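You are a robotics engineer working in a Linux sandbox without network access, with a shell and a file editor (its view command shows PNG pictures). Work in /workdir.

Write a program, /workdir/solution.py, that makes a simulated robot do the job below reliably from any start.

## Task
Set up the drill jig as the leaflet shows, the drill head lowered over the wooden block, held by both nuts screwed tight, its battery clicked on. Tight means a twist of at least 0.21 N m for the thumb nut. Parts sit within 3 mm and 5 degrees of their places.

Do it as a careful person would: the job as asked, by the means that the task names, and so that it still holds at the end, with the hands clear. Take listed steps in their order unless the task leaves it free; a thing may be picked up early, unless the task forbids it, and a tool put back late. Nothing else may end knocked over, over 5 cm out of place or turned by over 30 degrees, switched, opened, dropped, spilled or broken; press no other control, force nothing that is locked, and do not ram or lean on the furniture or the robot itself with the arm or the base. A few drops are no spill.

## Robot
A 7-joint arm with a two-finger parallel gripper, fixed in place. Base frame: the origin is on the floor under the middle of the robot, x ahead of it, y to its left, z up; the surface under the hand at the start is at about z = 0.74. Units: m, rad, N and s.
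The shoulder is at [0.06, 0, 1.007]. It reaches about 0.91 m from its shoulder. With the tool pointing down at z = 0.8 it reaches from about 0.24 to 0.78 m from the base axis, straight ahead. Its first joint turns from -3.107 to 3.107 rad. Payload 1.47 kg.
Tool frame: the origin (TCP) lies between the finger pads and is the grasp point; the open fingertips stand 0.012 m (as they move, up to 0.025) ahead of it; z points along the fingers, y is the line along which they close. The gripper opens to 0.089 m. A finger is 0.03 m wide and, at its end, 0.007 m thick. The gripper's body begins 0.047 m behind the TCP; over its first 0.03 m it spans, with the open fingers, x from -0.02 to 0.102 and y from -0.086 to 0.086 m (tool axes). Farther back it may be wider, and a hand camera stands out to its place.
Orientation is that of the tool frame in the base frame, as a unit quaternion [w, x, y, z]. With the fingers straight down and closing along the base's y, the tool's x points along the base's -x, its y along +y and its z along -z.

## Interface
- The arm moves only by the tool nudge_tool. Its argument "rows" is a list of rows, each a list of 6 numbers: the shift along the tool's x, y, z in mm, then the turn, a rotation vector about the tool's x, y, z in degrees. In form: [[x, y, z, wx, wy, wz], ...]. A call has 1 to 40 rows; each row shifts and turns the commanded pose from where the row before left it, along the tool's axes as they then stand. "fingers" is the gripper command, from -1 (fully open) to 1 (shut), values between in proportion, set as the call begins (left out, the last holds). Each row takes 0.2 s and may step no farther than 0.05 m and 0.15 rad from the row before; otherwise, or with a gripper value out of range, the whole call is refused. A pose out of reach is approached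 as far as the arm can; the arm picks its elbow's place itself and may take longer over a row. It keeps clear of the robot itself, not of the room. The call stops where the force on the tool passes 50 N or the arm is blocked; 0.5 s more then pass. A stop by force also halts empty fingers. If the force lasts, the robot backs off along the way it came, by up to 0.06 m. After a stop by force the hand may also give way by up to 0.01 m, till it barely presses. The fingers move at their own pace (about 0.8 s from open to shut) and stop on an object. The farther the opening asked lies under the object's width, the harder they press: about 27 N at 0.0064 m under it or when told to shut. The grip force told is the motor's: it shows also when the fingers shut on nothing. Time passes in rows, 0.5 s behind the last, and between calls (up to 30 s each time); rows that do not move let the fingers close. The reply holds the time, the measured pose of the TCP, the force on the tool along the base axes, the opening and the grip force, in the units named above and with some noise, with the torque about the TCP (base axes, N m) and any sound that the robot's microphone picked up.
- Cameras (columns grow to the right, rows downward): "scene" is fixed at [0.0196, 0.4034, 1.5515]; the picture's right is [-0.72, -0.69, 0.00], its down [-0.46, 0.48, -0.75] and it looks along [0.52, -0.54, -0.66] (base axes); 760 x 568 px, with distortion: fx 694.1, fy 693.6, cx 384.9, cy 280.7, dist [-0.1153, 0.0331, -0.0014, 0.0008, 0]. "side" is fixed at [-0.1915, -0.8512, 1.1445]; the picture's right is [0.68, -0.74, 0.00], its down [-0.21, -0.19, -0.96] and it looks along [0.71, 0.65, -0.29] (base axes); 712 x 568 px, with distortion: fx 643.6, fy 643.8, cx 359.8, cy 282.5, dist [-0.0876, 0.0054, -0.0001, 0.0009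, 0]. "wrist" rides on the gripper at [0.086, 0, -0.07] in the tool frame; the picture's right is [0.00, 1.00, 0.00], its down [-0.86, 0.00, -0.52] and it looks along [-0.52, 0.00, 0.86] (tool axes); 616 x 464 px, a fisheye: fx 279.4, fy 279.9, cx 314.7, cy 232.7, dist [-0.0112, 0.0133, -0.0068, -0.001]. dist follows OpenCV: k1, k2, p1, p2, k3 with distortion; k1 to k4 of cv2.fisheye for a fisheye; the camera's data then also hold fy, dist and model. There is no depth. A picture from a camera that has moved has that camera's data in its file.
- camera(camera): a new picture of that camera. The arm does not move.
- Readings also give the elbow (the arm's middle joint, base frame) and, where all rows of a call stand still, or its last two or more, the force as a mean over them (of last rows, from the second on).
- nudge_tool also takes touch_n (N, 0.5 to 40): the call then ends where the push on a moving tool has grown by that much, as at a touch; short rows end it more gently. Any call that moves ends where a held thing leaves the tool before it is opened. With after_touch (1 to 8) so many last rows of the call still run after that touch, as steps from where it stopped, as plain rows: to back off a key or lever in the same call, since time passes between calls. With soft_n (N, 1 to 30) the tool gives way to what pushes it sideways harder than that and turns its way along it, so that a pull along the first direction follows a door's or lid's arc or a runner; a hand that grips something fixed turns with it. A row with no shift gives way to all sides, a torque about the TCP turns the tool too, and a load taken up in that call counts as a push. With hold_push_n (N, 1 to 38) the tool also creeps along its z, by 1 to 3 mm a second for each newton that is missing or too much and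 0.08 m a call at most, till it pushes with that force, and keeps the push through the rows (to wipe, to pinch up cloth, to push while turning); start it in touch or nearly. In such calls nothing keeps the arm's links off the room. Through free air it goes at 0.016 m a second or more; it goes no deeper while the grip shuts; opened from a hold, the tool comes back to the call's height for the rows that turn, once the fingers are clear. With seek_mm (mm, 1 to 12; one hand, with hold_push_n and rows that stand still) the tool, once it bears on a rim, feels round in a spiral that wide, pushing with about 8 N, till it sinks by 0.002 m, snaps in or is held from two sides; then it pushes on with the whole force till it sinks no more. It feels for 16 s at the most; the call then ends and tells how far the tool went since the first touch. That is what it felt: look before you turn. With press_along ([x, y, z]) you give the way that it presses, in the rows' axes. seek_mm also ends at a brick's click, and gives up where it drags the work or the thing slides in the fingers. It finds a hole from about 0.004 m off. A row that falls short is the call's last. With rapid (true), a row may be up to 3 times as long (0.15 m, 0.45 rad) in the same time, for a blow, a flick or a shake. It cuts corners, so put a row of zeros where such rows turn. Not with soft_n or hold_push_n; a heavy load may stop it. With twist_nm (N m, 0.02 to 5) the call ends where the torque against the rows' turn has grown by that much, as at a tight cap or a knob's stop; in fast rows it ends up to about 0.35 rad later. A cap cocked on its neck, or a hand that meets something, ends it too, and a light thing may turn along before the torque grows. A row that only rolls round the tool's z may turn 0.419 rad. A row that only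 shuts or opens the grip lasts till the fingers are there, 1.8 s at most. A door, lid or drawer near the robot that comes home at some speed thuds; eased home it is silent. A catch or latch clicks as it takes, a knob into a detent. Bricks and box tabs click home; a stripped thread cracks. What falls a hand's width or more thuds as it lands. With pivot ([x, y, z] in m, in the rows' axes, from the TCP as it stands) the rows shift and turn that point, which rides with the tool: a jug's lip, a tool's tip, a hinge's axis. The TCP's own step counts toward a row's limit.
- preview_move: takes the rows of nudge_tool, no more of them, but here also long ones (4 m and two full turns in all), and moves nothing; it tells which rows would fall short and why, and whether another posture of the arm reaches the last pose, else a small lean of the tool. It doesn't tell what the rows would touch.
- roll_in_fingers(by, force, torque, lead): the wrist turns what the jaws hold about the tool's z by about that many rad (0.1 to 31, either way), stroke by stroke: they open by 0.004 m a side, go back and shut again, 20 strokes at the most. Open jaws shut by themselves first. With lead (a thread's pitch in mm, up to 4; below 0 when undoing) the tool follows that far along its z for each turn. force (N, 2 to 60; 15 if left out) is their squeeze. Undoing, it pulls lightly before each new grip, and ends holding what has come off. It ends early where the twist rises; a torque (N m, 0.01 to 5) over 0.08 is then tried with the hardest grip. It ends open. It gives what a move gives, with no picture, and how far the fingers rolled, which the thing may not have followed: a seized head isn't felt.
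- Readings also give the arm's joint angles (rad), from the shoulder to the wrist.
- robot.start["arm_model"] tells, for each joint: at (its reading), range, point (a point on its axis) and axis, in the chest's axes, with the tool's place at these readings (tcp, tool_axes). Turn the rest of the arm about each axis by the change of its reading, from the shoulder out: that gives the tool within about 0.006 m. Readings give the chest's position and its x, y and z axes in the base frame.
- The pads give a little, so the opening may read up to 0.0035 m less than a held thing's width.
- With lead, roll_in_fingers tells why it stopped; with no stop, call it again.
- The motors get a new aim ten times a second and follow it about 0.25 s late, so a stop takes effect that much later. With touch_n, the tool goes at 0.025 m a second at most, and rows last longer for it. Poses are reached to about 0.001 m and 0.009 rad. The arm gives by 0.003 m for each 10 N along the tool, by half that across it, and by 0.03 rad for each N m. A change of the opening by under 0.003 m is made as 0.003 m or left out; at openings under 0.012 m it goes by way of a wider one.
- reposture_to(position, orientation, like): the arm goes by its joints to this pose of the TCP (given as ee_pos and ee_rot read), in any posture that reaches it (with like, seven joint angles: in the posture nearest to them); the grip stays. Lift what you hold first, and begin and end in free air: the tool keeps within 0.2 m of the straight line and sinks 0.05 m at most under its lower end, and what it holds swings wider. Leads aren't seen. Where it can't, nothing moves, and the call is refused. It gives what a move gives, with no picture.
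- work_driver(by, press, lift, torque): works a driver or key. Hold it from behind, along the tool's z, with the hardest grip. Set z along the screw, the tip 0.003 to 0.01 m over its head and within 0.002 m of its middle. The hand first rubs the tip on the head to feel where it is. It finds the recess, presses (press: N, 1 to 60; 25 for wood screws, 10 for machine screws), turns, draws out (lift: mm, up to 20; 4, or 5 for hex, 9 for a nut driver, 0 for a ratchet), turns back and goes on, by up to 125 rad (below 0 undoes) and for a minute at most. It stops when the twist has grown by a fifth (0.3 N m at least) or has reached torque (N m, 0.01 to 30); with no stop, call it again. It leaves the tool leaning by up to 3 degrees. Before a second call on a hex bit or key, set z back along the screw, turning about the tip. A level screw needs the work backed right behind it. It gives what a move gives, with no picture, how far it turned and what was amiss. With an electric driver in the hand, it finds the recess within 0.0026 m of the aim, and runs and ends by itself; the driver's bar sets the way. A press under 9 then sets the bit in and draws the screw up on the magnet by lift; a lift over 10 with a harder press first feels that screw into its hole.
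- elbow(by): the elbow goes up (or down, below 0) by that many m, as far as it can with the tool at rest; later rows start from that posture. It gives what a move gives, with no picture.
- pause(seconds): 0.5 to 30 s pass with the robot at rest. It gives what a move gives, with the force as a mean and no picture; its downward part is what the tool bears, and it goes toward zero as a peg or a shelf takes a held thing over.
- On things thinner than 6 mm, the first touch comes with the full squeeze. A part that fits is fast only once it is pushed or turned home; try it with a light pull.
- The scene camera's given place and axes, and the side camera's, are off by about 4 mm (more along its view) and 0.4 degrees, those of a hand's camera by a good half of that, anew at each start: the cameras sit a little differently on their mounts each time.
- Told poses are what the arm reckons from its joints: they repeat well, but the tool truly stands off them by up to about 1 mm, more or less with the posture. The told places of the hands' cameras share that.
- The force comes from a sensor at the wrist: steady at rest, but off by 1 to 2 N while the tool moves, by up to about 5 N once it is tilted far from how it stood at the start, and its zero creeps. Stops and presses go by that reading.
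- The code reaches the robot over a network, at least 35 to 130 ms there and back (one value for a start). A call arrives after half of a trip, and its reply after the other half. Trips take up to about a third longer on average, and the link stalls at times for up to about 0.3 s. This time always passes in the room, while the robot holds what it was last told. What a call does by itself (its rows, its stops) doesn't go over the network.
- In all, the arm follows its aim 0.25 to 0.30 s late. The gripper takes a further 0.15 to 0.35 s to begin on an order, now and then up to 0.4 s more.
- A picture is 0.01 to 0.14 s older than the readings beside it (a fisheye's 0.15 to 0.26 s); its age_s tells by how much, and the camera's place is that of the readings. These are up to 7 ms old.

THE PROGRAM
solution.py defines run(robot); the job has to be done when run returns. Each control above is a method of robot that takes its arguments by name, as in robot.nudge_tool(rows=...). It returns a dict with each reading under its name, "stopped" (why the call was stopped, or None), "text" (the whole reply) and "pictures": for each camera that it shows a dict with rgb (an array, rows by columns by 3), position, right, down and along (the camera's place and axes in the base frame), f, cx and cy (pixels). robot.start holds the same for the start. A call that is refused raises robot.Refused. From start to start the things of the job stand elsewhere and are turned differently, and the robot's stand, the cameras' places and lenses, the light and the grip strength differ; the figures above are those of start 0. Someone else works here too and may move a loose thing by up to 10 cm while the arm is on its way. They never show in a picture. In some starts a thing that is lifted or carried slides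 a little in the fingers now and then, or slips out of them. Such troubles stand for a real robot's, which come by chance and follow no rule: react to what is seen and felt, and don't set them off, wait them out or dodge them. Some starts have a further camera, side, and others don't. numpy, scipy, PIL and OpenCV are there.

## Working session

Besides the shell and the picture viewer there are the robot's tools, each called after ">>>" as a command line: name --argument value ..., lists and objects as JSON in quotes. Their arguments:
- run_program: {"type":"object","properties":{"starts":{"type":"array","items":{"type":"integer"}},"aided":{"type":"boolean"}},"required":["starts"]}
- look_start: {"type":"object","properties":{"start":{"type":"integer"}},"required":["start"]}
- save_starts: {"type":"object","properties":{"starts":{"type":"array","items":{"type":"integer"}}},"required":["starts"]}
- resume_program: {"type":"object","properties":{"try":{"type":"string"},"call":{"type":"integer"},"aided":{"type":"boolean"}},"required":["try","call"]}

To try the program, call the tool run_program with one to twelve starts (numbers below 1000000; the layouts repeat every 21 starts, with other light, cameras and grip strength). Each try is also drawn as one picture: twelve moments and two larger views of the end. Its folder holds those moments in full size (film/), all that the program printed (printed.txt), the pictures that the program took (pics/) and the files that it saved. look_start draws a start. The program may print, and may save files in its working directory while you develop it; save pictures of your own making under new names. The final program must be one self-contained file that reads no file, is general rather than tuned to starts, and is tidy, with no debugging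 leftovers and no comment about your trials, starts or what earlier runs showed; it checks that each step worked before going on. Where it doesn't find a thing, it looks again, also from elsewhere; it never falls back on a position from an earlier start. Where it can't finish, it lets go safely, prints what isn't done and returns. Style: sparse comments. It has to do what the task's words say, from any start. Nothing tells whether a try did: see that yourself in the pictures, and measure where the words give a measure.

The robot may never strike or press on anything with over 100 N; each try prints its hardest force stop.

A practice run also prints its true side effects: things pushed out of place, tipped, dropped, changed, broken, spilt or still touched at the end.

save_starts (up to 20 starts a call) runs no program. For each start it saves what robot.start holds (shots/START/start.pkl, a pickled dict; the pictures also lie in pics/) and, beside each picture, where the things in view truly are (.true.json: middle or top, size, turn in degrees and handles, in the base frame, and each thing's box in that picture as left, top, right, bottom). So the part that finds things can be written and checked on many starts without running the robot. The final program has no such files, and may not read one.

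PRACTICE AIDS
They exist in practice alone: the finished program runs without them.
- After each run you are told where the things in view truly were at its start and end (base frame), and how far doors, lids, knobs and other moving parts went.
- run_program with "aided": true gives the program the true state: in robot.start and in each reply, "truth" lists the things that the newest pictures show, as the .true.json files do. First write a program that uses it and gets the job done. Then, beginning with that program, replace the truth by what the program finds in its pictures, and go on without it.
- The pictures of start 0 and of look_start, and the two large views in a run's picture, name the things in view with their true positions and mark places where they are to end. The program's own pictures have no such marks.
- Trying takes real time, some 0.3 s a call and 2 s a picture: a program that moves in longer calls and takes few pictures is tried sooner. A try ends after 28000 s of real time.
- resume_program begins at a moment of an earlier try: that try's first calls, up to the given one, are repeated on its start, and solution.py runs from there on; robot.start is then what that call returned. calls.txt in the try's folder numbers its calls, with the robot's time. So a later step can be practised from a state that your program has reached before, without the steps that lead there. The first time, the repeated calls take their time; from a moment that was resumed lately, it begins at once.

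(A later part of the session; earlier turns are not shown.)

```bash
cd /workdir && wc -l src/*.py tmp/tail.py tmp/ksim.py tmp/dev.py && cat build.sh && cat src/a_base.py src/b_shapes.py
```

```text
  157 src/a_base.py
  203 src/b_shapes.py
  187 src/c_view.py
  249 src/d_find.py
  342 src/e_arm.py
   46 src/f_seats.py
  163 src/g_place.py
  239 src/h_job.py
   49 tmp/tail.py
   59 tmp/ksim.py
   88 tmp/dev.py
 1782 total
#!/bin/bash
cd /workdir; cat src/*.py > solution.py; cat tmp/tail.py $@ >> solution.py; python3 -m py_compile solution.py && wc -l solution.py
"""Sets up the spot drill jig: pins, waste board, block, sleeves, drill head, washers, nuts, battery."""
import functools
import itertools
import re

import cv2
import numpy as np
from scipy import ndimage
from scipy.spatial.transform import Rotation

MM = 1e-3
X, Y, Z = np.eye(3)
BENCH = 0.74
OPEN = 0.089


class Trouble(Exception):
    """A step did not work."""


# ---------------------------------------------------------------- geometry

def unit(v):
    v = np.asarray(v, float)
    return v / (np.linalg.norm(v, axis=-1, keepdims=True) + 1e-12)


def norm(v):
    return np.linalg.norm(v, axis=-1)


def turn(axis, degrees):
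    return Rotation.from_rotvec(unit(axis) * np.radians(degrees)).as_matrix()


def rotvec(R):
    return Rotation.from_matrix(R).as_rotvec()


def spin(w):
    return Rotation.from_rotvec(w).as_matrix()


def angle(a, b):
    return np.degrees(np.arccos(np.clip(np.sum(unit(a) * unit(b), -1), -1, 1)))


def swing(a, b):
    """The shortest turn that takes direction a to b."""
    axis = np.cross(a, b)
    if norm(axis) < 1e-9:
        axis = np.cross(a, X if abs(a[0]) < 0.9 else Y)
    return turn(axis, angle(a, b))


def pose(p=(0, 0, 0), R=None):
    T = np.eye(4)
    T[:3, 3] = p
    if R is not None:
        T[:3, :3] = R
    return T


def inv(T):
    return np.linalg.inv(T)


def apply(T, points):
    return np.asarray(points, float) @ T[:3, :3].T + T[:3, 3]


def shifted(T, by):
    T = T.copy()
    T[..., :3, 3] += by
    return T


def heading(v):
    return np.degrees(np.arctan2(v[..., 1], v[..., 0]))


def blend(A, B, s):
    w = rotvec(B[:3, :3] @ A[:3, :3].T)
    return pose(A[:3, 3] + s * (B[:3, 3] - A[:3, 3]), spin(w * s) @ A[:3, :3])


def gap(A, B):
    """Distance (m) and turn (degrees) between two poses."""
    return norm(A[:3, 3] - B[:3, 3]), np.degrees(norm(rotvec(A[:3, :3].T @ B[:3, :3])))


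# ---------------------------------------------------------------- kinematics

class Chain:
    def __init__(self, start):
        m = start["arm_model"]
        chest = pose(start["chest position"], np.array(start["chest axes"]).T)
        self.at = np.array(m["at"])
        self.low, self.high = np.array(m["range"]).T
        self.points = apply(chest, m["point"])
        self.axes = unit(np.array(m["axis"]) @ chest[:3, :3].T)
        self.tool = chest @ pose(m["tcp"], Rotation.from_matrix(np.array(m["tool_axes"]).T).as_matrix())
        self.shoulder = self.points[0]

    def forward(self, q):
        """Tool poses, joint points and joint axes for rows of joint angles."""
        n = len(q)
        R, t = np.tile(np.eye(3), (n, 1, 1)), np.zeros((n, 3))
        points, axes = [], []
        for p, a, by in zip(self.points, self.axes, (q - self.at).T):
            points.append(R @ p + t)
            axes.append(R @ a)
            K = np.cross(np.eye(3), a)
            R = R @ (np.eye(3) + np.sin(by)[:, None, None] * K + (1 - np.cos(by))[:, None, None] * (K @ K))
            t = points[-1] - R @ p
        T = np.tile(np.eye(4), (n, 1, 1))
        T[:, :3, :3], T[:, :3, 3] = R, t
        return T @ self.tool, np.stack(points, 1), np.stack(axes, 1)

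    def upright_seed(self, T):
        """An elbow-up posture that faces each pose."""
        bearing = np.radians(heading(T[:, :3, 3] - 0.25 * T[:, :3, 2] - self.shoulder))
        q = np.tile([0.0, 0.3, 0.0, 1.5, 0.0, 1.5, 0.0], (len(T), 1))
        q[:, 0] = bearing
        R = self.forward(q)[0][:, :3, :3]
        half = unit(R[:, :, 2] + T[:, :3, 2])
        x = T[:, :3, 0] - 2 * half * np.sum(half * T[:, :3, 0], 1, keepdims=True)
        q[:, 6] = np.arctan2(np.sum(x * R[:, :, 1], 1), np.sum(x * R[:, :, 0], 1))
        return q

    def spare_reach(self, T):
        """Roughly how much farther out each pose could lie."""
        wrist = apply(inv(self.tool), self.points[5])
        to = (self.shoulder - T[:, :3, 3])[:, None] @ T[:, :3, :3]
        arm = norm(self.points[3] - self.shoulder) + norm(self.points[5] - self.points[3])
        return arm - np.hypot(norm(to[:, 0, :2]) - norm(wrist[:2]), to[:, 0, 2] - wrist[2])

    def solve(self, T, seed=None):
        """Joint angles for rows of tool poses, and which of them are reached."""
        low, high = self.low + 0.1, self.high - 0.1
        q = np.clip(self.upright_seed(T) if seed is None else np.broadcast_to(seed, (len(T), 7)), low, high)
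        for _ in range(45):
            F, points, axes = self.forward(q)
            miss = np.hstack([T[:, :3, 3] - F[:, :3, 3],
                              0.2 * rotvec(T[:, :3, :3] @ F[:, :3, :3].transpose(0, 2, 1))])
            if norm(miss).max() < 1e-4:
                break
            full = np.concatenate([np.cross(axes, F[:, None, :3, 3] - points), 0.2 * axes], 2)
            damping = (1e-5 + 0.02 * norm(miss))[:, None, None] * np.eye(6)
            free = np.tile([1, 1, 0.2, 1, 1, 1, 1], (len(q), 1))
            for _ in range(2):
                J = full * free[..., None]
                step = (J @ np.linalg.solve(J.transpose(0, 2, 1) @ J + damping, miss[..., None]))[..., 0] * free
                stuck = (q <= low) & (step < 0) | (q >= high) & (step > 0)
                free = np.where(stuck.any(1, keepdims=True), ~stuck, free)
            q = np.clip(q + step / np.maximum(1, np.abs(step).max(1, keepdims=True) / 0.4), low, high)
        return q, norm(miss) < 5e-4


# ---------------------------------------------------------------- shapes (sizes given in mm)

def spread(length, pitch):
    n = int(length / pitch + 1.37)
    return (np.arange(n) + 0.5) / n


def circle(centre, radius, pitch):
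    a = 2 * np.pi * spread(max(2 * np.pi * radius, 10 * pitch), pitch)
    out = np.stack([np.cos(a), np.sin(a), 0 * a], 1)
    return centre + radius * out, np.cross(Z, out)


def lattice(low, high, pitch):
    ticks = [np.linspace(a, b, int(np.ceil((b - a) / pitch)) + 1) for a, b in zip(low, high)]
    return np.stack(np.meshgrid(*ticks, indexing="ij"), -1)


class Box:
    def __init__(self, x, y, z, colour=None):
        spans = np.array([(-s / 2, s / 2) if np.isscalar(s) else sorted(s) for s in (x, y, z)]) * MM
        self.centre, self.half, self.colour = spans.mean(1), np.ptp(spans, axis=1) / 2, colour

    def distance(self, p):
        d = np.abs(p - self.centre) - self.half
        return norm(np.maximum(d, 0)) + np.minimum(d.max(-1), 0)

    def hit(self, eye, rays, shrink=0.0):
        """Where along each ray it is entered; inf for a miss."""
        rays = np.where(np.abs(rays) < 1e-9, 1e-9, rays)
        mid, reach = (self.centre - eye) / rays, np.maximum(self.half - shrink, 0) / np.abs(rays)
        near, far = (mid - reach).max(-1), (mid + reach).min(-1)
        return np.where((near < far) & (far > 0), near, np.inf)

    def edges(self, eye, pitch):
        for k, a, b in itertools.product(range(3), (-1, 1), (-1, 1)):
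            s = spread(2 * self.half[k], pitch)
            corner = np.roll(np.stack([2 * s - 1, a + 0 * s, b + 0 * s], 1), k, 1)
            yield self.centre + corner * self.half, np.tile(np.eye(3)[k], (len(s), 1))

    def skin(self, pitch):
        p = lattice(-self.half, self.half, pitch).reshape(-1, 3)
        return p[(np.abs(p) > self.half - 1e-6).any(1)] + self.centre


class Rod:
    """A round piece along z; a pair of diameters makes it a cone."""

    def __init__(self, diameter, z, colour=None, x=0, y=0):
        self.ends = np.broadcast_to(diameter, 2) * MM / 2
        self.centre, self.colour = np.array([x, y, np.mean(z)]) * MM, colour
        self.half = np.array([self.ends.mean(), self.ends.mean(), (z[1] - z[0]) * MM / 2])

    def distance(self, p):
        p = p - self.centre
        d = np.stack([norm(p[..., :2]) - self.half[0], np.abs(p[..., 2]) - self.half[2]], -1)
        return norm(np.maximum(d, 0)) + np.minimum(d.max(-1), 0)

    def hit(self, eye, rays, shrink=0.0):
        rays = np.where(np.abs(rays) < 1e-9, 1e-9, rays)
        to = self.centre - eye
        flat = np.sum(rays[..., :2] ** 2, -1)
        mid = rays[..., :2] @ to[:2] / flat
        chord = np.sqrt(np.maximum(mid ** 2 - (to[:2] @ to[:2] - (self.ends.min() - shrink) ** 2) / flat, 0))
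        level, reach = to[2] / rays[..., 2], (self.half[2] - shrink) / np.abs(rays[..., 2])
        near, far = np.maximum(mid - chord, level - reach), np.minimum(mid + chord, level + reach)
        return np.where((near < far) & (far > 0), near, np.inf)

    def edges(self, eye, pitch):
        for radius, sign in zip(self.ends, (-1, 1)):
            yield circle(self.centre + sign * self.half[2] * Z, radius, pitch)
        to = eye - self.centre
        s = spread(2 * self.half[2], pitch)[:, None]
        if norm(to[:2]) > 1.2 * self.half[0]:
            for sign in (-1, 1):
                a = np.arctan2(to[1], to[0]) + sign * np.arccos(self.half[0] / norm(to[:2]))
                out = np.array([np.cos(a), np.sin(a), 0])
                foot, top = self.ends[0] * out - self.half[2] * Z, self.ends[1] * out + self.half[2] * Z
                yield self.centre + foot + s * (top - foot), np.tile(unit(top - foot), (len(s), 1))

    def skin(self, pitch):
        levels = np.linspace(0, 1, int(np.ceil(2 * self.half[2] / pitch)) + 1)
        rings = [(s, np.interp(s, (0, 1), self.ends)) for s in levels]
        rings += [(s, r) for s in (0, 1) for r in np.arange(self.ends[s] - pitch, 0, -pitch)]
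        return np.vstack([circle(self.centre + (2 * s - 1) * self.half[2] * Z, r, pitch)[0] for s, r in rings])


class Shape:
    """Solid pieces, and the mouths of holes as (x, y, z, diameter)."""

    def __init__(self, pieces, mouths=()):
        self.pieces, self.mouths = pieces, np.array(mouths) * MM
        self.low = np.min([p.centre - p.half for p in pieces], 0)
        self.high = np.max([p.centre + p.half for p in pieces], 0)
        self.radius = norm(np.maximum(-self.low, self.high))
        self.colours = sorted({p.colour for p in pieces if p.colour})
        self.skin = np.vstack([p.skin(np.clip(self.radius / 10, 3 * MM, 8 * MM)) for p in pieces])

    def distance(self, p):
        return np.min([piece.distance(p) for piece in self.pieces], 0)

    def hit(self, eye, rays, shrink=0.0):
        return np.min([piece.hit(eye, rays, shrink) for piece in self.pieces], 0)

    def edges(self, eye, pitch):
        lines = [e for piece in self.pieces for e in piece.edges(eye, pitch)]
        lines += [circle(m[:3], m[3] / 2, pitch) for m in self.mouths]
        return np.vstack([p for p, _ in lines]), np.vstack([t for _, t in lines])


BOTH = (-1, 1)
POST, POST_TOP, PLATE = 78, 139.1, 16
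PIN_HOLES = [(s * 35, -33) for s in BOTH]
LEAN = pose([0, -0.0965, 0], turn(X, 60.7))

SHAPES = {
    "jig": Shape(
        [Box(229.8, 129.8, (-PLATE, -0.4), "grey")]
        + [piece for s in BOTH for piece in (
            Rod(11.8, (-0.4, 113.6), "grey", s * POST), Rod(7.6, (113.6, POST_TOP), "grey", s * POST),
            Box((s * 26.1, s * 63.9), (26.1, 37.9), (-0.4, 25.4), "grey"),
            Box((s * 56.1, s * 63.9), (-11.9, 26.1), (-0.4, 25.4), "grey"))],
        [(x, y, -0.4, 8) for x, y in PIN_HOLES]),
    "stand": Shape([Box(200, 50, (0, 8), "blue")] + [Rod(22, (8, 80), "blue", s * POST) for s in BOTH]
                   + [Rod(8, (80, 91), "grey", s * POST) for s in BOTH]),
    "tray": Shape([Box(200, 44, (0, 8), "blue")] + [Box((x - 6, x + 6), 16, (8, 16), "blue") for x in (-75, -25)]),
    "sleeve rack": Shape([Box(110, 46, (0, 8), "blue")]),
    "pin rack": Shape([Box(90, 40, (0, 18), "blue")]),
    "leaflet": Shape([Box(420, (0, 303), (-2, 0), "grey")]),
    "pin": Shape([Rod(7, (-24, -12), "brass"), Rod(13.8, (-12, 20), "brass"), Rod((13.8, 9), (20, 24), "brass")]),
    "board": Shape([Box(110, 50, 12, "brown")]),
    "block": Shape([Box(110, 50, 18, "wood")]),
    "sleeve": Shape([Rod(21.6, (-49.5, 49.5), "red")], [(0, 0, s * 49.5, 13.4) for s in BOTH]),
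    "head": Shape(
        [Box(188, 30, (-7, 11), "grey"), Box(48.7, 46, (11, 66.6), "grey"), Rod(27.7, (-20, -7), "grey"),
         Rod(17.2, (-36.5, -20), "grey"), Rod(5, (-72, -36.5), "grey")]
        + [Box((s * 21.2, s * 24.4), 36, (66.6, 72), "grey") for s in BOTH],
        [(s * POST, 0, z, 13) for s in BOTH for z in (-7, 11)]),
    "washer": Shape([Rod(23, (-2.5, 2.5), "grey")], [(0, 0, s * 2.5, 9) for s in BOTH]),
    "nut": Shape([Rod(28.7, (-2.4, 8), "brass"), Rod(17, (-8, -2.4), "brass")], [(0, 0, s * 8, 8) for s in BOTH]),
    "battery": Shape([Box(38.7, 40.4, (-16.7, 5.6), "orange"), Box(38.7, 40.8, (5.6, 16.6), "grey")]),
}
RACKS = ("stand", "tray", "sleeve rack", "pin rack")
PARTS = {"sleeve": 2, "block": 1, "board": 1, "battery": 1, "head": 1, "nut": 2, "pin": 2, "washer": 2}
ROUND, WOOD = ("pin", "sleeve", "washer", "nut"), ("board", "block")


class Thing:
    def __init__(self, kind, T):
        self.kind, self.shape, self.T = kind, SHAPES[kind], T
        self.fitted = False

    @property
    def p(self):
        return self.T[:3, 3]

    def local(self, points):
        return (points - self.p) @ self.T[:3, :3]

    def distance(self, points, far=0.03):
        """Signed distance of the points, capped at far."""
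        p = self.local(points)
        near = ((p > self.shape.low - far) & (p < self.shape.high + far)).all(-1)
        out = np.full(p.shape[:-1], far)
        if near.any():
            out[near] = np.minimum(self.shape.distance(p[near]), far)
        return out

    def hides(self, eye, points, shrink=0.0):
        eye, rays = self.local(eye), (points - eye) @ self.T[:3, :3]
        near = norm(np.cross(unit(rays), eye)) < self.shape.radius + 0.005
        out = np.zeros(near.shape, bool)
        if near.any():
            out[near] = self.shape.hit(eye, rays[near], shrink) < 1
        return out


def fingertip(width):
    """How far the fingertips stand ahead of the TCP at this opening."""
    return np.sqrt(0.055 ** 2 - (width / 2 - 0.009) ** 2) - 0.030


def hand_pieces(width):
    """The hand as (piece, pose in the tool frame, spacing of test points, room it needs)."""
    half, tip = width / 2 / MM, fingertip(width) / MM
    knee, knee_z = np.interp(half, (0, 22, 44.5), (54, 72, 87)), np.interp(half, (0, 22, 44.5), (-44, -50, -68))
    here, pieces = pose(), []
    for s in BOTH:
        pieces += [
            (Box(31, (s * half, s * (half + 7)), (tip - 42, tip)), here, 3.5, 0.5),
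            (Box(20, (s * (half + 7), s * (half + 13.5)), (tip - 45, tip - 10)), here, 5, 1.5),
            (Box(29, (s * (half + 3), s * (half + 20)), (tip - 62, tip - 41)), here, 7, 3),
            (Box(22, (s * (half + 20), s * (half + 36)), (tip - 72, tip - 52)), here, 7, 3),
            (Box(14, (s * 45, s * knee), (knee_z - 16, knee_z + 12)), here, 8, 3)]
    return pieces + [
        (Box((-23, 33), 104, (-90, -46)), here, 9, 5),
        (Box((-37, 38), 104, (-150, -90)), here, 12, 6),
        (Box((-57, -32), 34, (-118, -81)), here, 6, 4),
        (Box(27, 25, 25), pose([0.092, 0, -0.0823], turn(Y, -31.2)), 4.5, 3),
        (Box(58, 10, 10), pose([0.060, 0, -0.1075], turn(Y, -31.2)), 4, 3),
        (Rod(86, (-295, -150)), here, 18, 10)]
```

```bash
cd /workdir && cat src/c_view.py
```

```text
# ---------------------------------------------------------------- pictures

# Each colour as middles and spreads of the three tones (see View.tones), counted from the bench's.
COLOURS = {
    "bench": [(0, 0, 0, 0.03, 0.03, 0.35), (0, 0, -0.7, 0.04, 0.04, 0.4)],
    "blue": [(-0.06, 0.35, -0.5, 0.06, 0.05, 0.5)],
    "brass": [(0.33, -0.62, -0.2, 0.07, 0.15, 0.55), (0.27, -0.3, 0.65, 0.05, 0.12, 0.15)],
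    "brown": [(0.42, -0.09, -0.45, 0.04, 0.04, 0.35)],
    "grey": [(0.17, 0.14, -0.4, 0.04, 0.04, 0.9)],
    "orange": [(0.76, -0.62, -0.8, 0.1, 0.16, 0.45)],
    "red": [(1.2, -0.02, -1.4, 0.25, 0.12, 0.45)],
    "wood": [(0.28, -0.06, 0.3, 0.035, 0.04, 0.35)],
}


class Lens:
    """The hand camera: its rays, its place on the tool, and the bench colour that other colours are told from."""

    def __init__(self, picture, tool):
        self.focal, self.middle = np.array([picture["f"], picture["fy"]]), np.array([picture["cx"], picture["cy"]])
        self.bend = np.append(np.array(picture["dist"])[::-1], 1)
        self.size = picture["rgb"].shape[:2]
        flat = (np.indices(self.size)[::-1].transpose(1, 2, 0) - self.middle) / self.focal
        angles = np.linspace(0, 1.5, 500)
        off = np.interp(norm(flat), angles * np.polyval(self.bend, angles ** 2), angles)
        self.rays = np.dstack([unit(flat) * np.sin(off)[..., None], np.cos(off)])
        self.circle = norm(flat * self.focal) < 0.485 * self.size[1]
        self.told = inv(tool) @ self.frame(picture)
        self.mount = self.told.copy()
        self.bench = None

    @staticmethod
    def frame(picture):
        axes = np.stack([picture["right"], picture["down"], picture["along"]], 1)
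        return pose(picture["position"], Rotation.from_matrix(axes).as_matrix())

    def pixels(self, p):
        r = norm(p[..., :2]) + 1e-12
        off = np.minimum(np.arctan2(r, p[..., 2]), 1.5)
        return p[..., :2] * (off * np.polyval(self.bend, off ** 2) / r)[..., None] * self.focal + self.middle

    def clear_of_hand(self, width):
        mask = np.zeros(self.size, np.uint8)
        for piece, T, _, _ in hand_pieces(width)[:-4]:
            uv = self.pixels(apply(inv(self.mount) @ T, piece.skin(0.01)))
            cv2.fillConvexPoly(mask, cv2.convexHull(np.rint(uv).astype(np.int32)), 1)
        return self.circle & (cv2.dilate(mask, np.ones((5, 5))) == 0)

    def learn_bench(self, views):
        tones = np.vstack([v.tones()[v.clear][::20] for v in views])
        for _ in range(4):
            self.bench = np.median(tones, 0)
            off = norm(tones[:, :2] - self.bench[:2])
            tones = tones[off < np.percentile(off, 80)]


class View:
    def __init__(self, lens, picture, tcp, width):
        self.lens = lens
        self.tool = pose(tcp, lens.frame(picture)[:3, :3] @ lens.told[:3, :3].T)
        self.image = cv2.GaussianBlur(picture["rgb"].astype(np.float32), (0, 0), 0.7)
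        self.clear = lens.clear_of_hand(width)
        self.shares = None

    @property
    def T(self):
        return self.tool @ self.lens.mount

    @property
    def eye(self):
        return self.T[:3, 3]

    def pixels(self, points):
        return self.lens.pixels(apply(inv(self.T), points))

    def pixel_size(self, point):
        return norm(point - self.eye) / self.lens.focal[0]

    def at(self, layer, uv):
        rows, columns = self.lens.size
        u, v = np.rint(uv[..., 0]).astype(int), np.rint(uv[..., 1]).astype(int)
        return layer[v.clip(0, rows - 1), u.clip(0, columns - 1)] * ((v > 1) & (v < rows - 2))

    def tones(self):
        """Per pixel: red and blue against green, and brightness, all as logarithms."""
        r, g, b = np.log(self.image + 5).transpose(2, 0, 1)
        return np.dstack([r - g, b - g, g])

    def share(self, colours, window=np.s_[:]):
        """Per pixel, how likely it has one of these colours."""
        if self.shares is None:
            tones = self.tones() - self.lens.bench.astype(np.float32)
            bench = self.clear & (norm(tones[..., :2]) < 0.06)
            if bench.sum() > 3000:
                tones[..., 2] -= np.median(tones[bench, 2])
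            odds = {}
            for name, blobs in COLOURS.items():
                odds[name] = sum((1 + np.sum(((tones - b[:3]) / b[3:]) ** 2, -1) / 8) ** -6 / b[3:].prod()
                                 for b in np.float32(blobs))
            total = sum(odds.values())
            self.shares = {name: (o / total).astype(np.float16) for name, o in odds.items()}
        return sum(self.shares[c][window].astype(np.float32) for c in colours)

    def outline(self, thing, others, pitch=2.5):
        """The thing's visible edges: points, their pixels and the pixel direction across them."""
        eye = self.eye
        pitch = max(pitch * self.pixel_size(thing.p), thing.shape.radius / 45)
        points, along = thing.shape.edges(thing.local(eye), pitch)
        points, along = apply(thing.T, points), along @ thing.T[:3, :3].T
        seen = self.at(self.clear, self.pixels(points)) & ~thing.hides(eye, points, 0.1 * MM)
        for other in others:
            seen[seen] = ~other.hides(eye, points[seen] + 2 * MM * unit(eye - points[seen]))
        points, along = points[seen], along[seen]
        uv = self.pixels(points)
        return points, uv, unit(self.pixels(points + 1e-4 * along) - uv)[:, ::-1] * [1, -1]

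    def nearest_edges(self, uv, across, reach):
        """How many pixels off the picture's edge lies from each point, and how clear that edge is."""
        half = int(2 * (2.5 * reach + 1.5))
        steps = np.arange(-half, half + 1) / 2
        profile = 0
        for side in (-1, 0, 1):
            p = np.float32((uv + side * across[:, ::-1] * [1, -1])[:, None] + steps[:, None] * across[:, None])
            profile = profile + cv2.remap(self.image, p[..., 0], p[..., 1], cv2.INTER_CUBIC) / 3
        slope = norm(profile[:, 2:] - profile[:, :-2]) / np.sqrt(profile[:, 1:-1].mean((1, 2)) + 20)[:, None]
        a, b, c = slope[:, :-2], slope[:, 1:-1], slope[:, 2:]
        offset = steps[2:-2] + np.clip(0.25 * (a - c) / np.minimum(a - 2 * b + c, -1e-6), -0.3, 0.3)
        clarity = np.clip((b - 0.25) / 1.0, 0, 1) * ((b >= a) & (b > c) & self.at(self.clear, p[:, 2:-2]))
        best = np.arange(len(uv)), np.argmax(clarity * np.exp(-(offset / reach) ** 2 / 4), 1)
        return offset[best], clarity[best]

    def edge_terms(self, thing, others, reach):
        """Edge points, pixels that each moves per metre, the pixels it is off, and its weight."""
        points, uv, across = self.outline(thing, others)
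        if not len(points):
            return points, points, np.zeros(0), np.zeros(0)
        offset, clarity = self.nearest_edges(uv, across, reach)
        moved = self.pixels(points[:, None] + 1e-5 * np.eye(3)) - uv[:, None]
        slope = np.sum(moved * across[:, None], -1) / 1e-5
        return points, slope, offset, clarity / (1 + (offset / reach) ** 2) ** 2


def stiffness(shift_mm, turn_degrees, axes=np.eye(3)):
    """How firmly a pose is believed, from its expected errors along and about the given axes."""
    errors = np.hstack([np.broadcast_to(shift_mm, 3) * MM, np.radians(np.broadcast_to(turn_degrees, 3))])
    frame = np.kron(np.eye(2), axes)
    return frame @ np.diag(errors ** -2.0) @ frame.T


def twist(A, B):
    return np.hstack([B[:3, 3] - A[:3, 3], rotvec(B[:3, :3] @ A[:3, :3].T)])


def twisted(T, by):
    return pose(T[:3, 3] + by[:3], spin(by[3:]) @ T[:3, :3])


def align(thing, views, others, belief, reaches=(3, 2, 1.5, 1, 1, 0.7, 0.7)):
    """Moves the thing's pose onto the edges in the pictures; gives the share of its edges that were met."""
    expected, met = thing.T, 0.0
    for reach in reaches:
        points, slope, offset, weight = map(np.concatenate, zip(*(v.edge_terms(thing, others, reach) for v in views)))
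        J = np.hstack([slope, np.cross(points - thing.p, slope)])
        step = np.linalg.solve(J.T @ (J * weight[:, None]) + belief,
                               J.T @ (weight * offset) + belief @ twist(thing.T, expected))
        thing.T, met = twisted(thing.T, step), weight.sum() / (len(weight) + 5)
    return met


def calibrate(lens, jig, views, others):
    """Finds the camera's place on the tool together with the jig's pose."""
    expected = jig.T
    belief = np.zeros((12, 12))
    belief[:6, :6] = stiffness((20, 20, 0.3), (0.02, 0.02, 5))
    belief[6:, 6:] = stiffness(2.5, 0.25)
    for reach in (5, 4, 3, 3, 2, 2, 1.5, 1, 1, 0.7, 0.7, 0.5, 0.5):
        H, b = belief.copy(), belief @ np.hstack([twist(jig.T, expected), twist(lens.mount, lens.told)])
        for view in views:
            points, slope, offset, weight = view.edge_terms(jig, others, reach)
            R = view.tool[:3, :3]
            J = np.hstack([slope, np.cross(points - jig.p, slope), -slope @ R, -np.cross(points - view.eye, slope) @ R])
            H += J.T @ (J * weight[:, None])
            b += J.T @ (weight * offset)
        step = np.linalg.solve(H, b)
        jig.T, lens.mount = twisted(jig.T, step[:6]), twisted(lens.mount, step[6:])
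```

```bash
cd /workdir && cat src/d_find.py
```

```text
# ---------------------------------------------------------------- finding things

UP, ON_SIDE, ON_END, OVER = np.eye(3), turn(X, 90), turn(Y, 90), turn(X, 180)
# The ways each kind can rest: its turn, and after how many degrees about the vertical its outline repeats.
RESTS = {
    "jig": [(UP, 180)], "stand": [(UP, 180)], "tray": [(UP, 180)], "sleeve rack": [(UP, 180)], "pin rack": [(UP, 180)],
    "pin": [(UP, 0), (ON_SIDE, 180)], "sleeve": [(UP, 0), (ON_SIDE, 180)],
    "board": [(UP, 180), (ON_SIDE, 180)], "block": [(UP, 180), (ON_SIDE, 180)],
    "head": [(ON_SIDE, 360), (UP, 180)], "washer": [(UP, 0)], "nut": [(UP, 0), (ON_SIDE, 180)],
    "battery": [(UP, 90)],
}


def height_of_middle(kind, R):
    return -(SHAPES[kind].skin @ R[2]).min()


def colour_match(thing, views, others):
    """How well the pictures show the thing's colours inside its outline and none of them round it (up to 1)."""
    shape = thing.shape
    sums = {name: np.zeros(2) for name in shape.colours + ["round"]}
    for view in views:
        uv = view.pixels(apply(thing.T, shape.skin[::3]))
        stride = int(np.sqrt(np.ptp(uv, axis=0).prod()) / 40) + 1
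        low, high = np.maximum(uv.min(0) - 5 * stride, 0).astype(int), np.maximum(uv.max(0) + 5 * stride, 0).astype(int)
        window = np.s_[low[1]:high[1]:stride, low[0]:high[0]:stride]
        free = view.clear[window]
        if free.sum() < 20:
            continue
        rays = view.lens.rays[window] @ view.T[:3, :3].T
        hits = np.array([piece.hit(thing.local(view.eye), rays @ thing.T[:3, :3]) for piece in shape.pieces])
        inside = np.isfinite(hits.min(0))
        away = cv2.distanceTransform(np.uint8(~inside), cv2.DIST_L2, 3)
        ring = (away > 1.2) & (away < 4)
        depth = np.where(inside, hits.min(0), norm(thing.p - view.eye)) - 4 * MM
        for other in others:
            alike = set(other.shape.colours) & set(shape.colours)
            ends = view.eye + rays * np.where(ring & bool(alike), 2.0, depth)[..., None]
            free = free & ~other.hides(view.eye, ends, -0.5 * MM)
        piece_colour = np.array([piece.colour for piece in shape.pieces])[hits.argmin(0)]
        for name in sums:
            where = free & (ring if name == "round" else inside & (piece_colour == name))
            sums[name] += view.share(shape.colours if name == "round" else [name], window)[where].sum(), where.sum()
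    shares = {name: s[0] / (s[1] + 10) for name, s in sums.items()}
    return np.mean([shares[c] for c in shape.colours if sums[c][1] > 15] or [0]) - shares["round"]


class Floor:
    """A map of the bench, on which the pictures are laid over each other at a chosen height."""

    def __init__(self, views, known, low, high, pitch):
        self.views, self.known, self.pitch = views, known, pitch
        ticks = [np.arange(a, b, pitch) for a, b in zip(low, high)]
        self.grid = np.stack(np.meshgrid(*ticks[:2], [0.0], indexing="ij"), -1)[:, :, 0]

    def filled(self, colours, z):
        total, count = 0, 0.15
        for view in self.views:
            usable = np.uint8(view.clear)
            for thing in self.known:
                for piece in thing.shape.pieces:
                    skin = apply(thing.T, piece.skin(max(piece.half.max() / 3, 0.01)))
                    if piece.colour in colours or skin[:, 2].max() > z + 0.02:
                        cv2.fillConvexPoly(usable, cv2.convexHull(np.rint(view.pixels(skin)).astype(np.int32)), 0)
            points = self.grid + z * Z
            uv = np.float32(view.pixels(points))
            layers = cv2.remap(np.dstack([view.share(colours) * usable, usable]), uv, None, cv2.INTER_LINEAR)
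            weight = np.minimum(0.4 / norm(points - view.eye), 1) ** 3
            total, count = total + weight * layers[..., 0], count + weight * layers[..., 1]
        return np.float32(total / count) ** 2

    def guesses(self, kind, R, period, support, count=3):
        """The best poses for a thing that rests in this way at this height, each with its score."""
        shape = SHAPES[kind]
        middle = support + height_of_middle(kind, R)
        largest = max(shape.pieces, key=lambda piece: piece.half[:2].prod())
        tall = np.abs(R[2]) @ largest.half
        cuts = R[2] @ largest.centre + tall * np.array([-0.85, 0.85] if tall > 15.5 * MM else [0.4])
        maps = [self.filled(shape.colours, middle + cut) for cut in cuts]
        n = int((shape.radius + 0.01) / self.pitch)
        patch = np.dstack([*np.mgrid[-n:n + 1, -n:n + 1] * self.pitch, np.zeros((2 * n + 1,) * 2)])
        best, best_yaw = np.full(maps[0].shape, -1.0), np.zeros(maps[0].shape)
        for yaw in np.arange(0, max(period, 1), np.degrees(2.5 * self.pitch / shape.radius)):
            score = 0
            for cut, filled in zip(cuts, maps):
                inside = shape.distance((patch + cut * Z) @ turn(Z, yaw) @ R) < 0
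                away = cv2.distanceTransform(np.uint8(~inside), cv2.DIST_L2, 3)
                ring = (away > 1.2) & (away < 4)
                stencil = (inside / inside.sum() - ring / ring.sum()) / len(cuts)
                score = score + cv2.filter2D(filled, -1, stencil, borderType=cv2.BORDER_REPLICATE)
            best_yaw[score > best] = yaw
            best = np.maximum(best, score)
        peaks = np.argwhere((best == ndimage.maximum_filter(best, n)) & (best > 0.15))
        return [(best[i, j], pose(self.grid[i, j] + middle * Z, turn(Z, best_yaw[i, j]) @ R))
                for i, j in sorted(peaks, key=lambda p: -best[tuple(p)])[:count]]


def look_alikes(kind, T):
    """Poses with much the same outline, each with whether it is meant to rest level."""
    turns = {"jig": [turn(Z, 180)], "tray": [turn(Z, 180)], "pin": [OVER] * (abs(T[2, 2]) < 0.9).item(),
             "battery": [turn(Z, 90)]}.get(kind, [])
    poses = [T] + [T @ pose(R=R) for R in turns]
    if kind not in PARTS:
        return [(P, True) for P in poses]
    options = [(P, False) for P in poses] + [(level(kind, P), True) for P in poses]
    if kind in ("washer", "nut"):
        options += [(pose(T[:3, 3], turn(Z, yaw) @ turn(X, 35)), False) for yaw in range(0, 360, 60)]
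    return options


def level(kind, T):
    """The nearest pose in which the thing stands or lies square."""
    R = T[:3, :3]
    axes = [R[:, 2], unit(Z - R[2, 2] * R[:, 2])] if kind in ROUND else R.T
    top = max((s * a for a in axes for s in BOTH), key=lambda a: a[2])
    return pose(T[:3, 3], swing(top, Z) @ R)


def nearest_views(views, point, count=5):
    shown = [v for v in views if v.at(v.clear, v.pixels(point + 0.01 * np.vstack([np.eye(3), -np.eye(3)]))).any()]
    return sorted(shown, key=lambda v: norm(v.eye - point))[:count]


def settle(kind, options, views, others):
    """Fits each of the poses to the pictures; gives the best score (up to 2) and that thing."""
    results = []
    for T, square in options:
        thing = Thing(kind, T)
        near = nearest_views(views, thing.p)
        if not near:
            continue
        close = [o for o in others if o.distance(thing.p[None], 0.3)[0] < thing.shape.radius + 0.15]
        edges = align(thing, near, close, stiffness((8, 8, 4), (0.1, 0.1, 10) if square else 15))
        score = edges + colour_match(thing, near, close)
        results.append((score + 0.04 * square, score, thing))
    return max(results, key=lambda r: r[0])[1:] if results else (0.0, None)


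def candidates(kind, count, floor):
    """Fitted things of this kind with their scores, one for each promising spot on the floor."""
    supports = BENCH + np.array([0, 8, PLATE] if kind in PARTS else [0]) * MM
    guesses = [g for R, period in RESTS[kind] for z in supports for g in floor.guesses(kind, R, period, z, count + 3)]
    guesses.sort(key=lambda g: -g[0])
    results = []
    while guesses and len(results) < count + 3 and sum(r[0] > 1.25 for r in results) < count:
        top, spot = guesses[0][0], guesses[0][1][:2, 3]
        here = [norm(T[:2, 3] - spot) < min(SHAPES[kind].radius, 0.03) for _, T in guesses]
        poses = [T for (score, T), h in zip(guesses, here) if h and score > 0.6 * top]
        guesses = [g for g, h in zip(guesses, here) if not h]
        score, thing = settle(kind, [(T, True) for T in poses], floor.views, floor.known)
        if thing:
            results.append(settle(kind, look_alikes(kind, thing.T), floor.views, floor.known))
    return [r for r in results if r[1]]


def overlap(a, b, room):
    return np.mean(b.distance(apply(a.T, a.shape.skin)) < room)


def find(wanted, floor, least=0.85):
    """Things that are not known yet; wanted tells how many of each kind."""
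    results = [(score, thing) for kind, count in wanted.items()
               for score, thing in candidates(kind, count + (kind in RACKS), floor)
               if score > least and (kind in RACKS or all(overlap(thing, o, -2 * MM) < 0.2 for o in floor.known))]
    choices = []
    for order in itertools.permutations(wanted):
        found = []
        for score, thing in sorted(results, key=lambda r: (order.index(r[1].kind), -r[0])):
            thing.score = score
            if sum(o.kind == thing.kind for o in found) < wanted[thing.kind]:
                found += [thing] * all(max(overlap(thing, o, 2 * MM), overlap(o, thing, 2 * MM)) < 0.25 for o in found)
        choices.append(found)
    return max(choices, key=lambda found: sum(thing.score for thing in found))


def find_leaflet(views, low, high):
    """The leaflet's face, from its lower corners: paper within them, bench outside."""
    within = lattice((-0.2, 0.01, 0), (0.2, 0.08, 0), 0.035).reshape(-1, 3)
    outside = np.vstack([lattice((-0.2, -0.005, 0.01), (0.2, -0.005, 0.01), 0.02).reshape(-1, 3)]
                        + [lattice((s * 0.222, 0, 0), (s * 0.222, 0.04, 0), 0.005).reshape(-1, 3) for s in BOTH])
    within = np.vstack([within, lattice((-0.2, 0.008, 0), (0.2, 0.008, 0), 0.02).reshape(-1, 3)])
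    points = apply(LEAN, np.vstack([within, outside]))
    pitch, start = 0.005, np.append(low[:2] - 0.25, BENCH)
    grid = lattice(start, start + np.ceil(np.append(high[:2] - low[:2] + 0.5, 0.07) / pitch) * pitch - 1e-9, pitch)
    paper, count = 0, 0.3
    for view in views:
        layer = view.at(np.where(view.clear, 2 - view.share(["bench", "blue"]), 0), view.pixels(grid))
        paper, count = paper + np.maximum(layer - 1, 0), count + (layer > 0)
    paper = (paper / count) ** 3
    places = lattice(np.append(low[:2], BENCH), np.append(high[:2], BENCH), 0.008).reshape(-1, 1, 3)
    best = (0.45, None)
    for yaw in range(-170, -8, 2):
        index = np.rint((places + points @ turn(Z, yaw).T - start) / pitch).astype(int)
        values = paper[tuple(np.clip(index, 0, np.array(paper.shape) - 1).T)].T
        score = values[:, :len(within)].mean(1) - values[:, len(within):].mean(1)
        if score.max() > best[0]:
            best = score.max(), Thing("leaflet", pose(places[score.argmax(), 0], turn(Z, yaw)) @ LEAN)
    if best[1]:
        align(best[1], views, [], stiffness((15, 15, 1), (0.1, 0.1, 4)), (6, 5, 4, 3, 2, 1.5, 1))
    return best[1]


def resting(thing):
    """The thing's pose, not under the bench, and right way up if its ends are alike."""
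    T = thing.T @ pose(R=OVER) if thing.kind in ("washer", "sleeve", "board") and thing.T[2, 2] < 0 else thing.T
    return shifted(T, max(BENCH - apply(T, thing.shape.skin)[:, 2].min(), 0) * Z)


def is_gone(thing, views, others):
    """Whether the views show the thing's place well, and the thing not there."""
    skin = apply(thing.T, thing.shape.skin[::4])
    showing = [v for v in views if norm(v.eye - thing.p) < 0.4 and np.mean(
        v.at(v.clear, v.pixels(skin)) & ~np.any([o.hides(v.eye, skin + 6 * MM * unit(v.eye - skin)) for o in others], 0)) > 0.6]
    if not showing:
        return False
    seen = Thing(thing.kind, thing.T)
    edges = align(seen, showing, others, stiffness(0.7, 1.5), (2, 1.5, 1, 1))
    return edges + colour_match(seen, showing, others) < 0.7


def bare_bench(floor, things):
    """Points on the bench, each with its distance from the edge and from anything unknown."""
    spots = floor.grid + BENCH * Z
    bare = floor.filled(["bench"], BENCH) > 0.25
    for thing in things:
        bare |= thing.distance(spots, 0.05) < 0.04
    return spots[bare], ndimage.distance_transform_edt(np.pad(bare, 1))[1:-1, 1:-1][bare] * floor.pitch


def fit_in_hand(thing, view, others):
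    """The held thing as the picture shows it: it may have slid down between the pads, or turned between them."""
    R = view.tool[:3, :3]
    down = unit(R[2, 1] * R[:, 1] - Z)
    pads = view.tool @ pose(0.012 * Z)
    results = []
    for by, degrees in itertools.product((0, 4, 8, 13, -5), (0, -12, 12)):
        seen = Thing(thing.kind, shifted(pads @ pose(R=turn(Y, degrees)) @ inv(pads) @ thing.T, by * MM * down))
        edges = align(seen, [view], others, stiffness((2, 0.3, 2), (0.5, 5, 0.5), R), (5, 3, 2, 1.5, 1, 1, 0.7))
        results.append((edges + colour_match(seen, [view], others) - 0.05 * bool(by or degrees), seen))
    return max(results, key=lambda r: r[0])[1]


def has_slid(thing, seen, view):
    """Whether the two poses differ by more than one picture can be wrong."""
    by, ray = seen.p - thing.p, unit(thing.p - view.eye)
    across = by @ unit(np.cross(ray, view.tool[:3, 1]))
    return abs(across) > 0.9 * MM or abs(by @ ray) > 2.8 * MM or gap(thing.T, seen.T)[1] > 3.5
```

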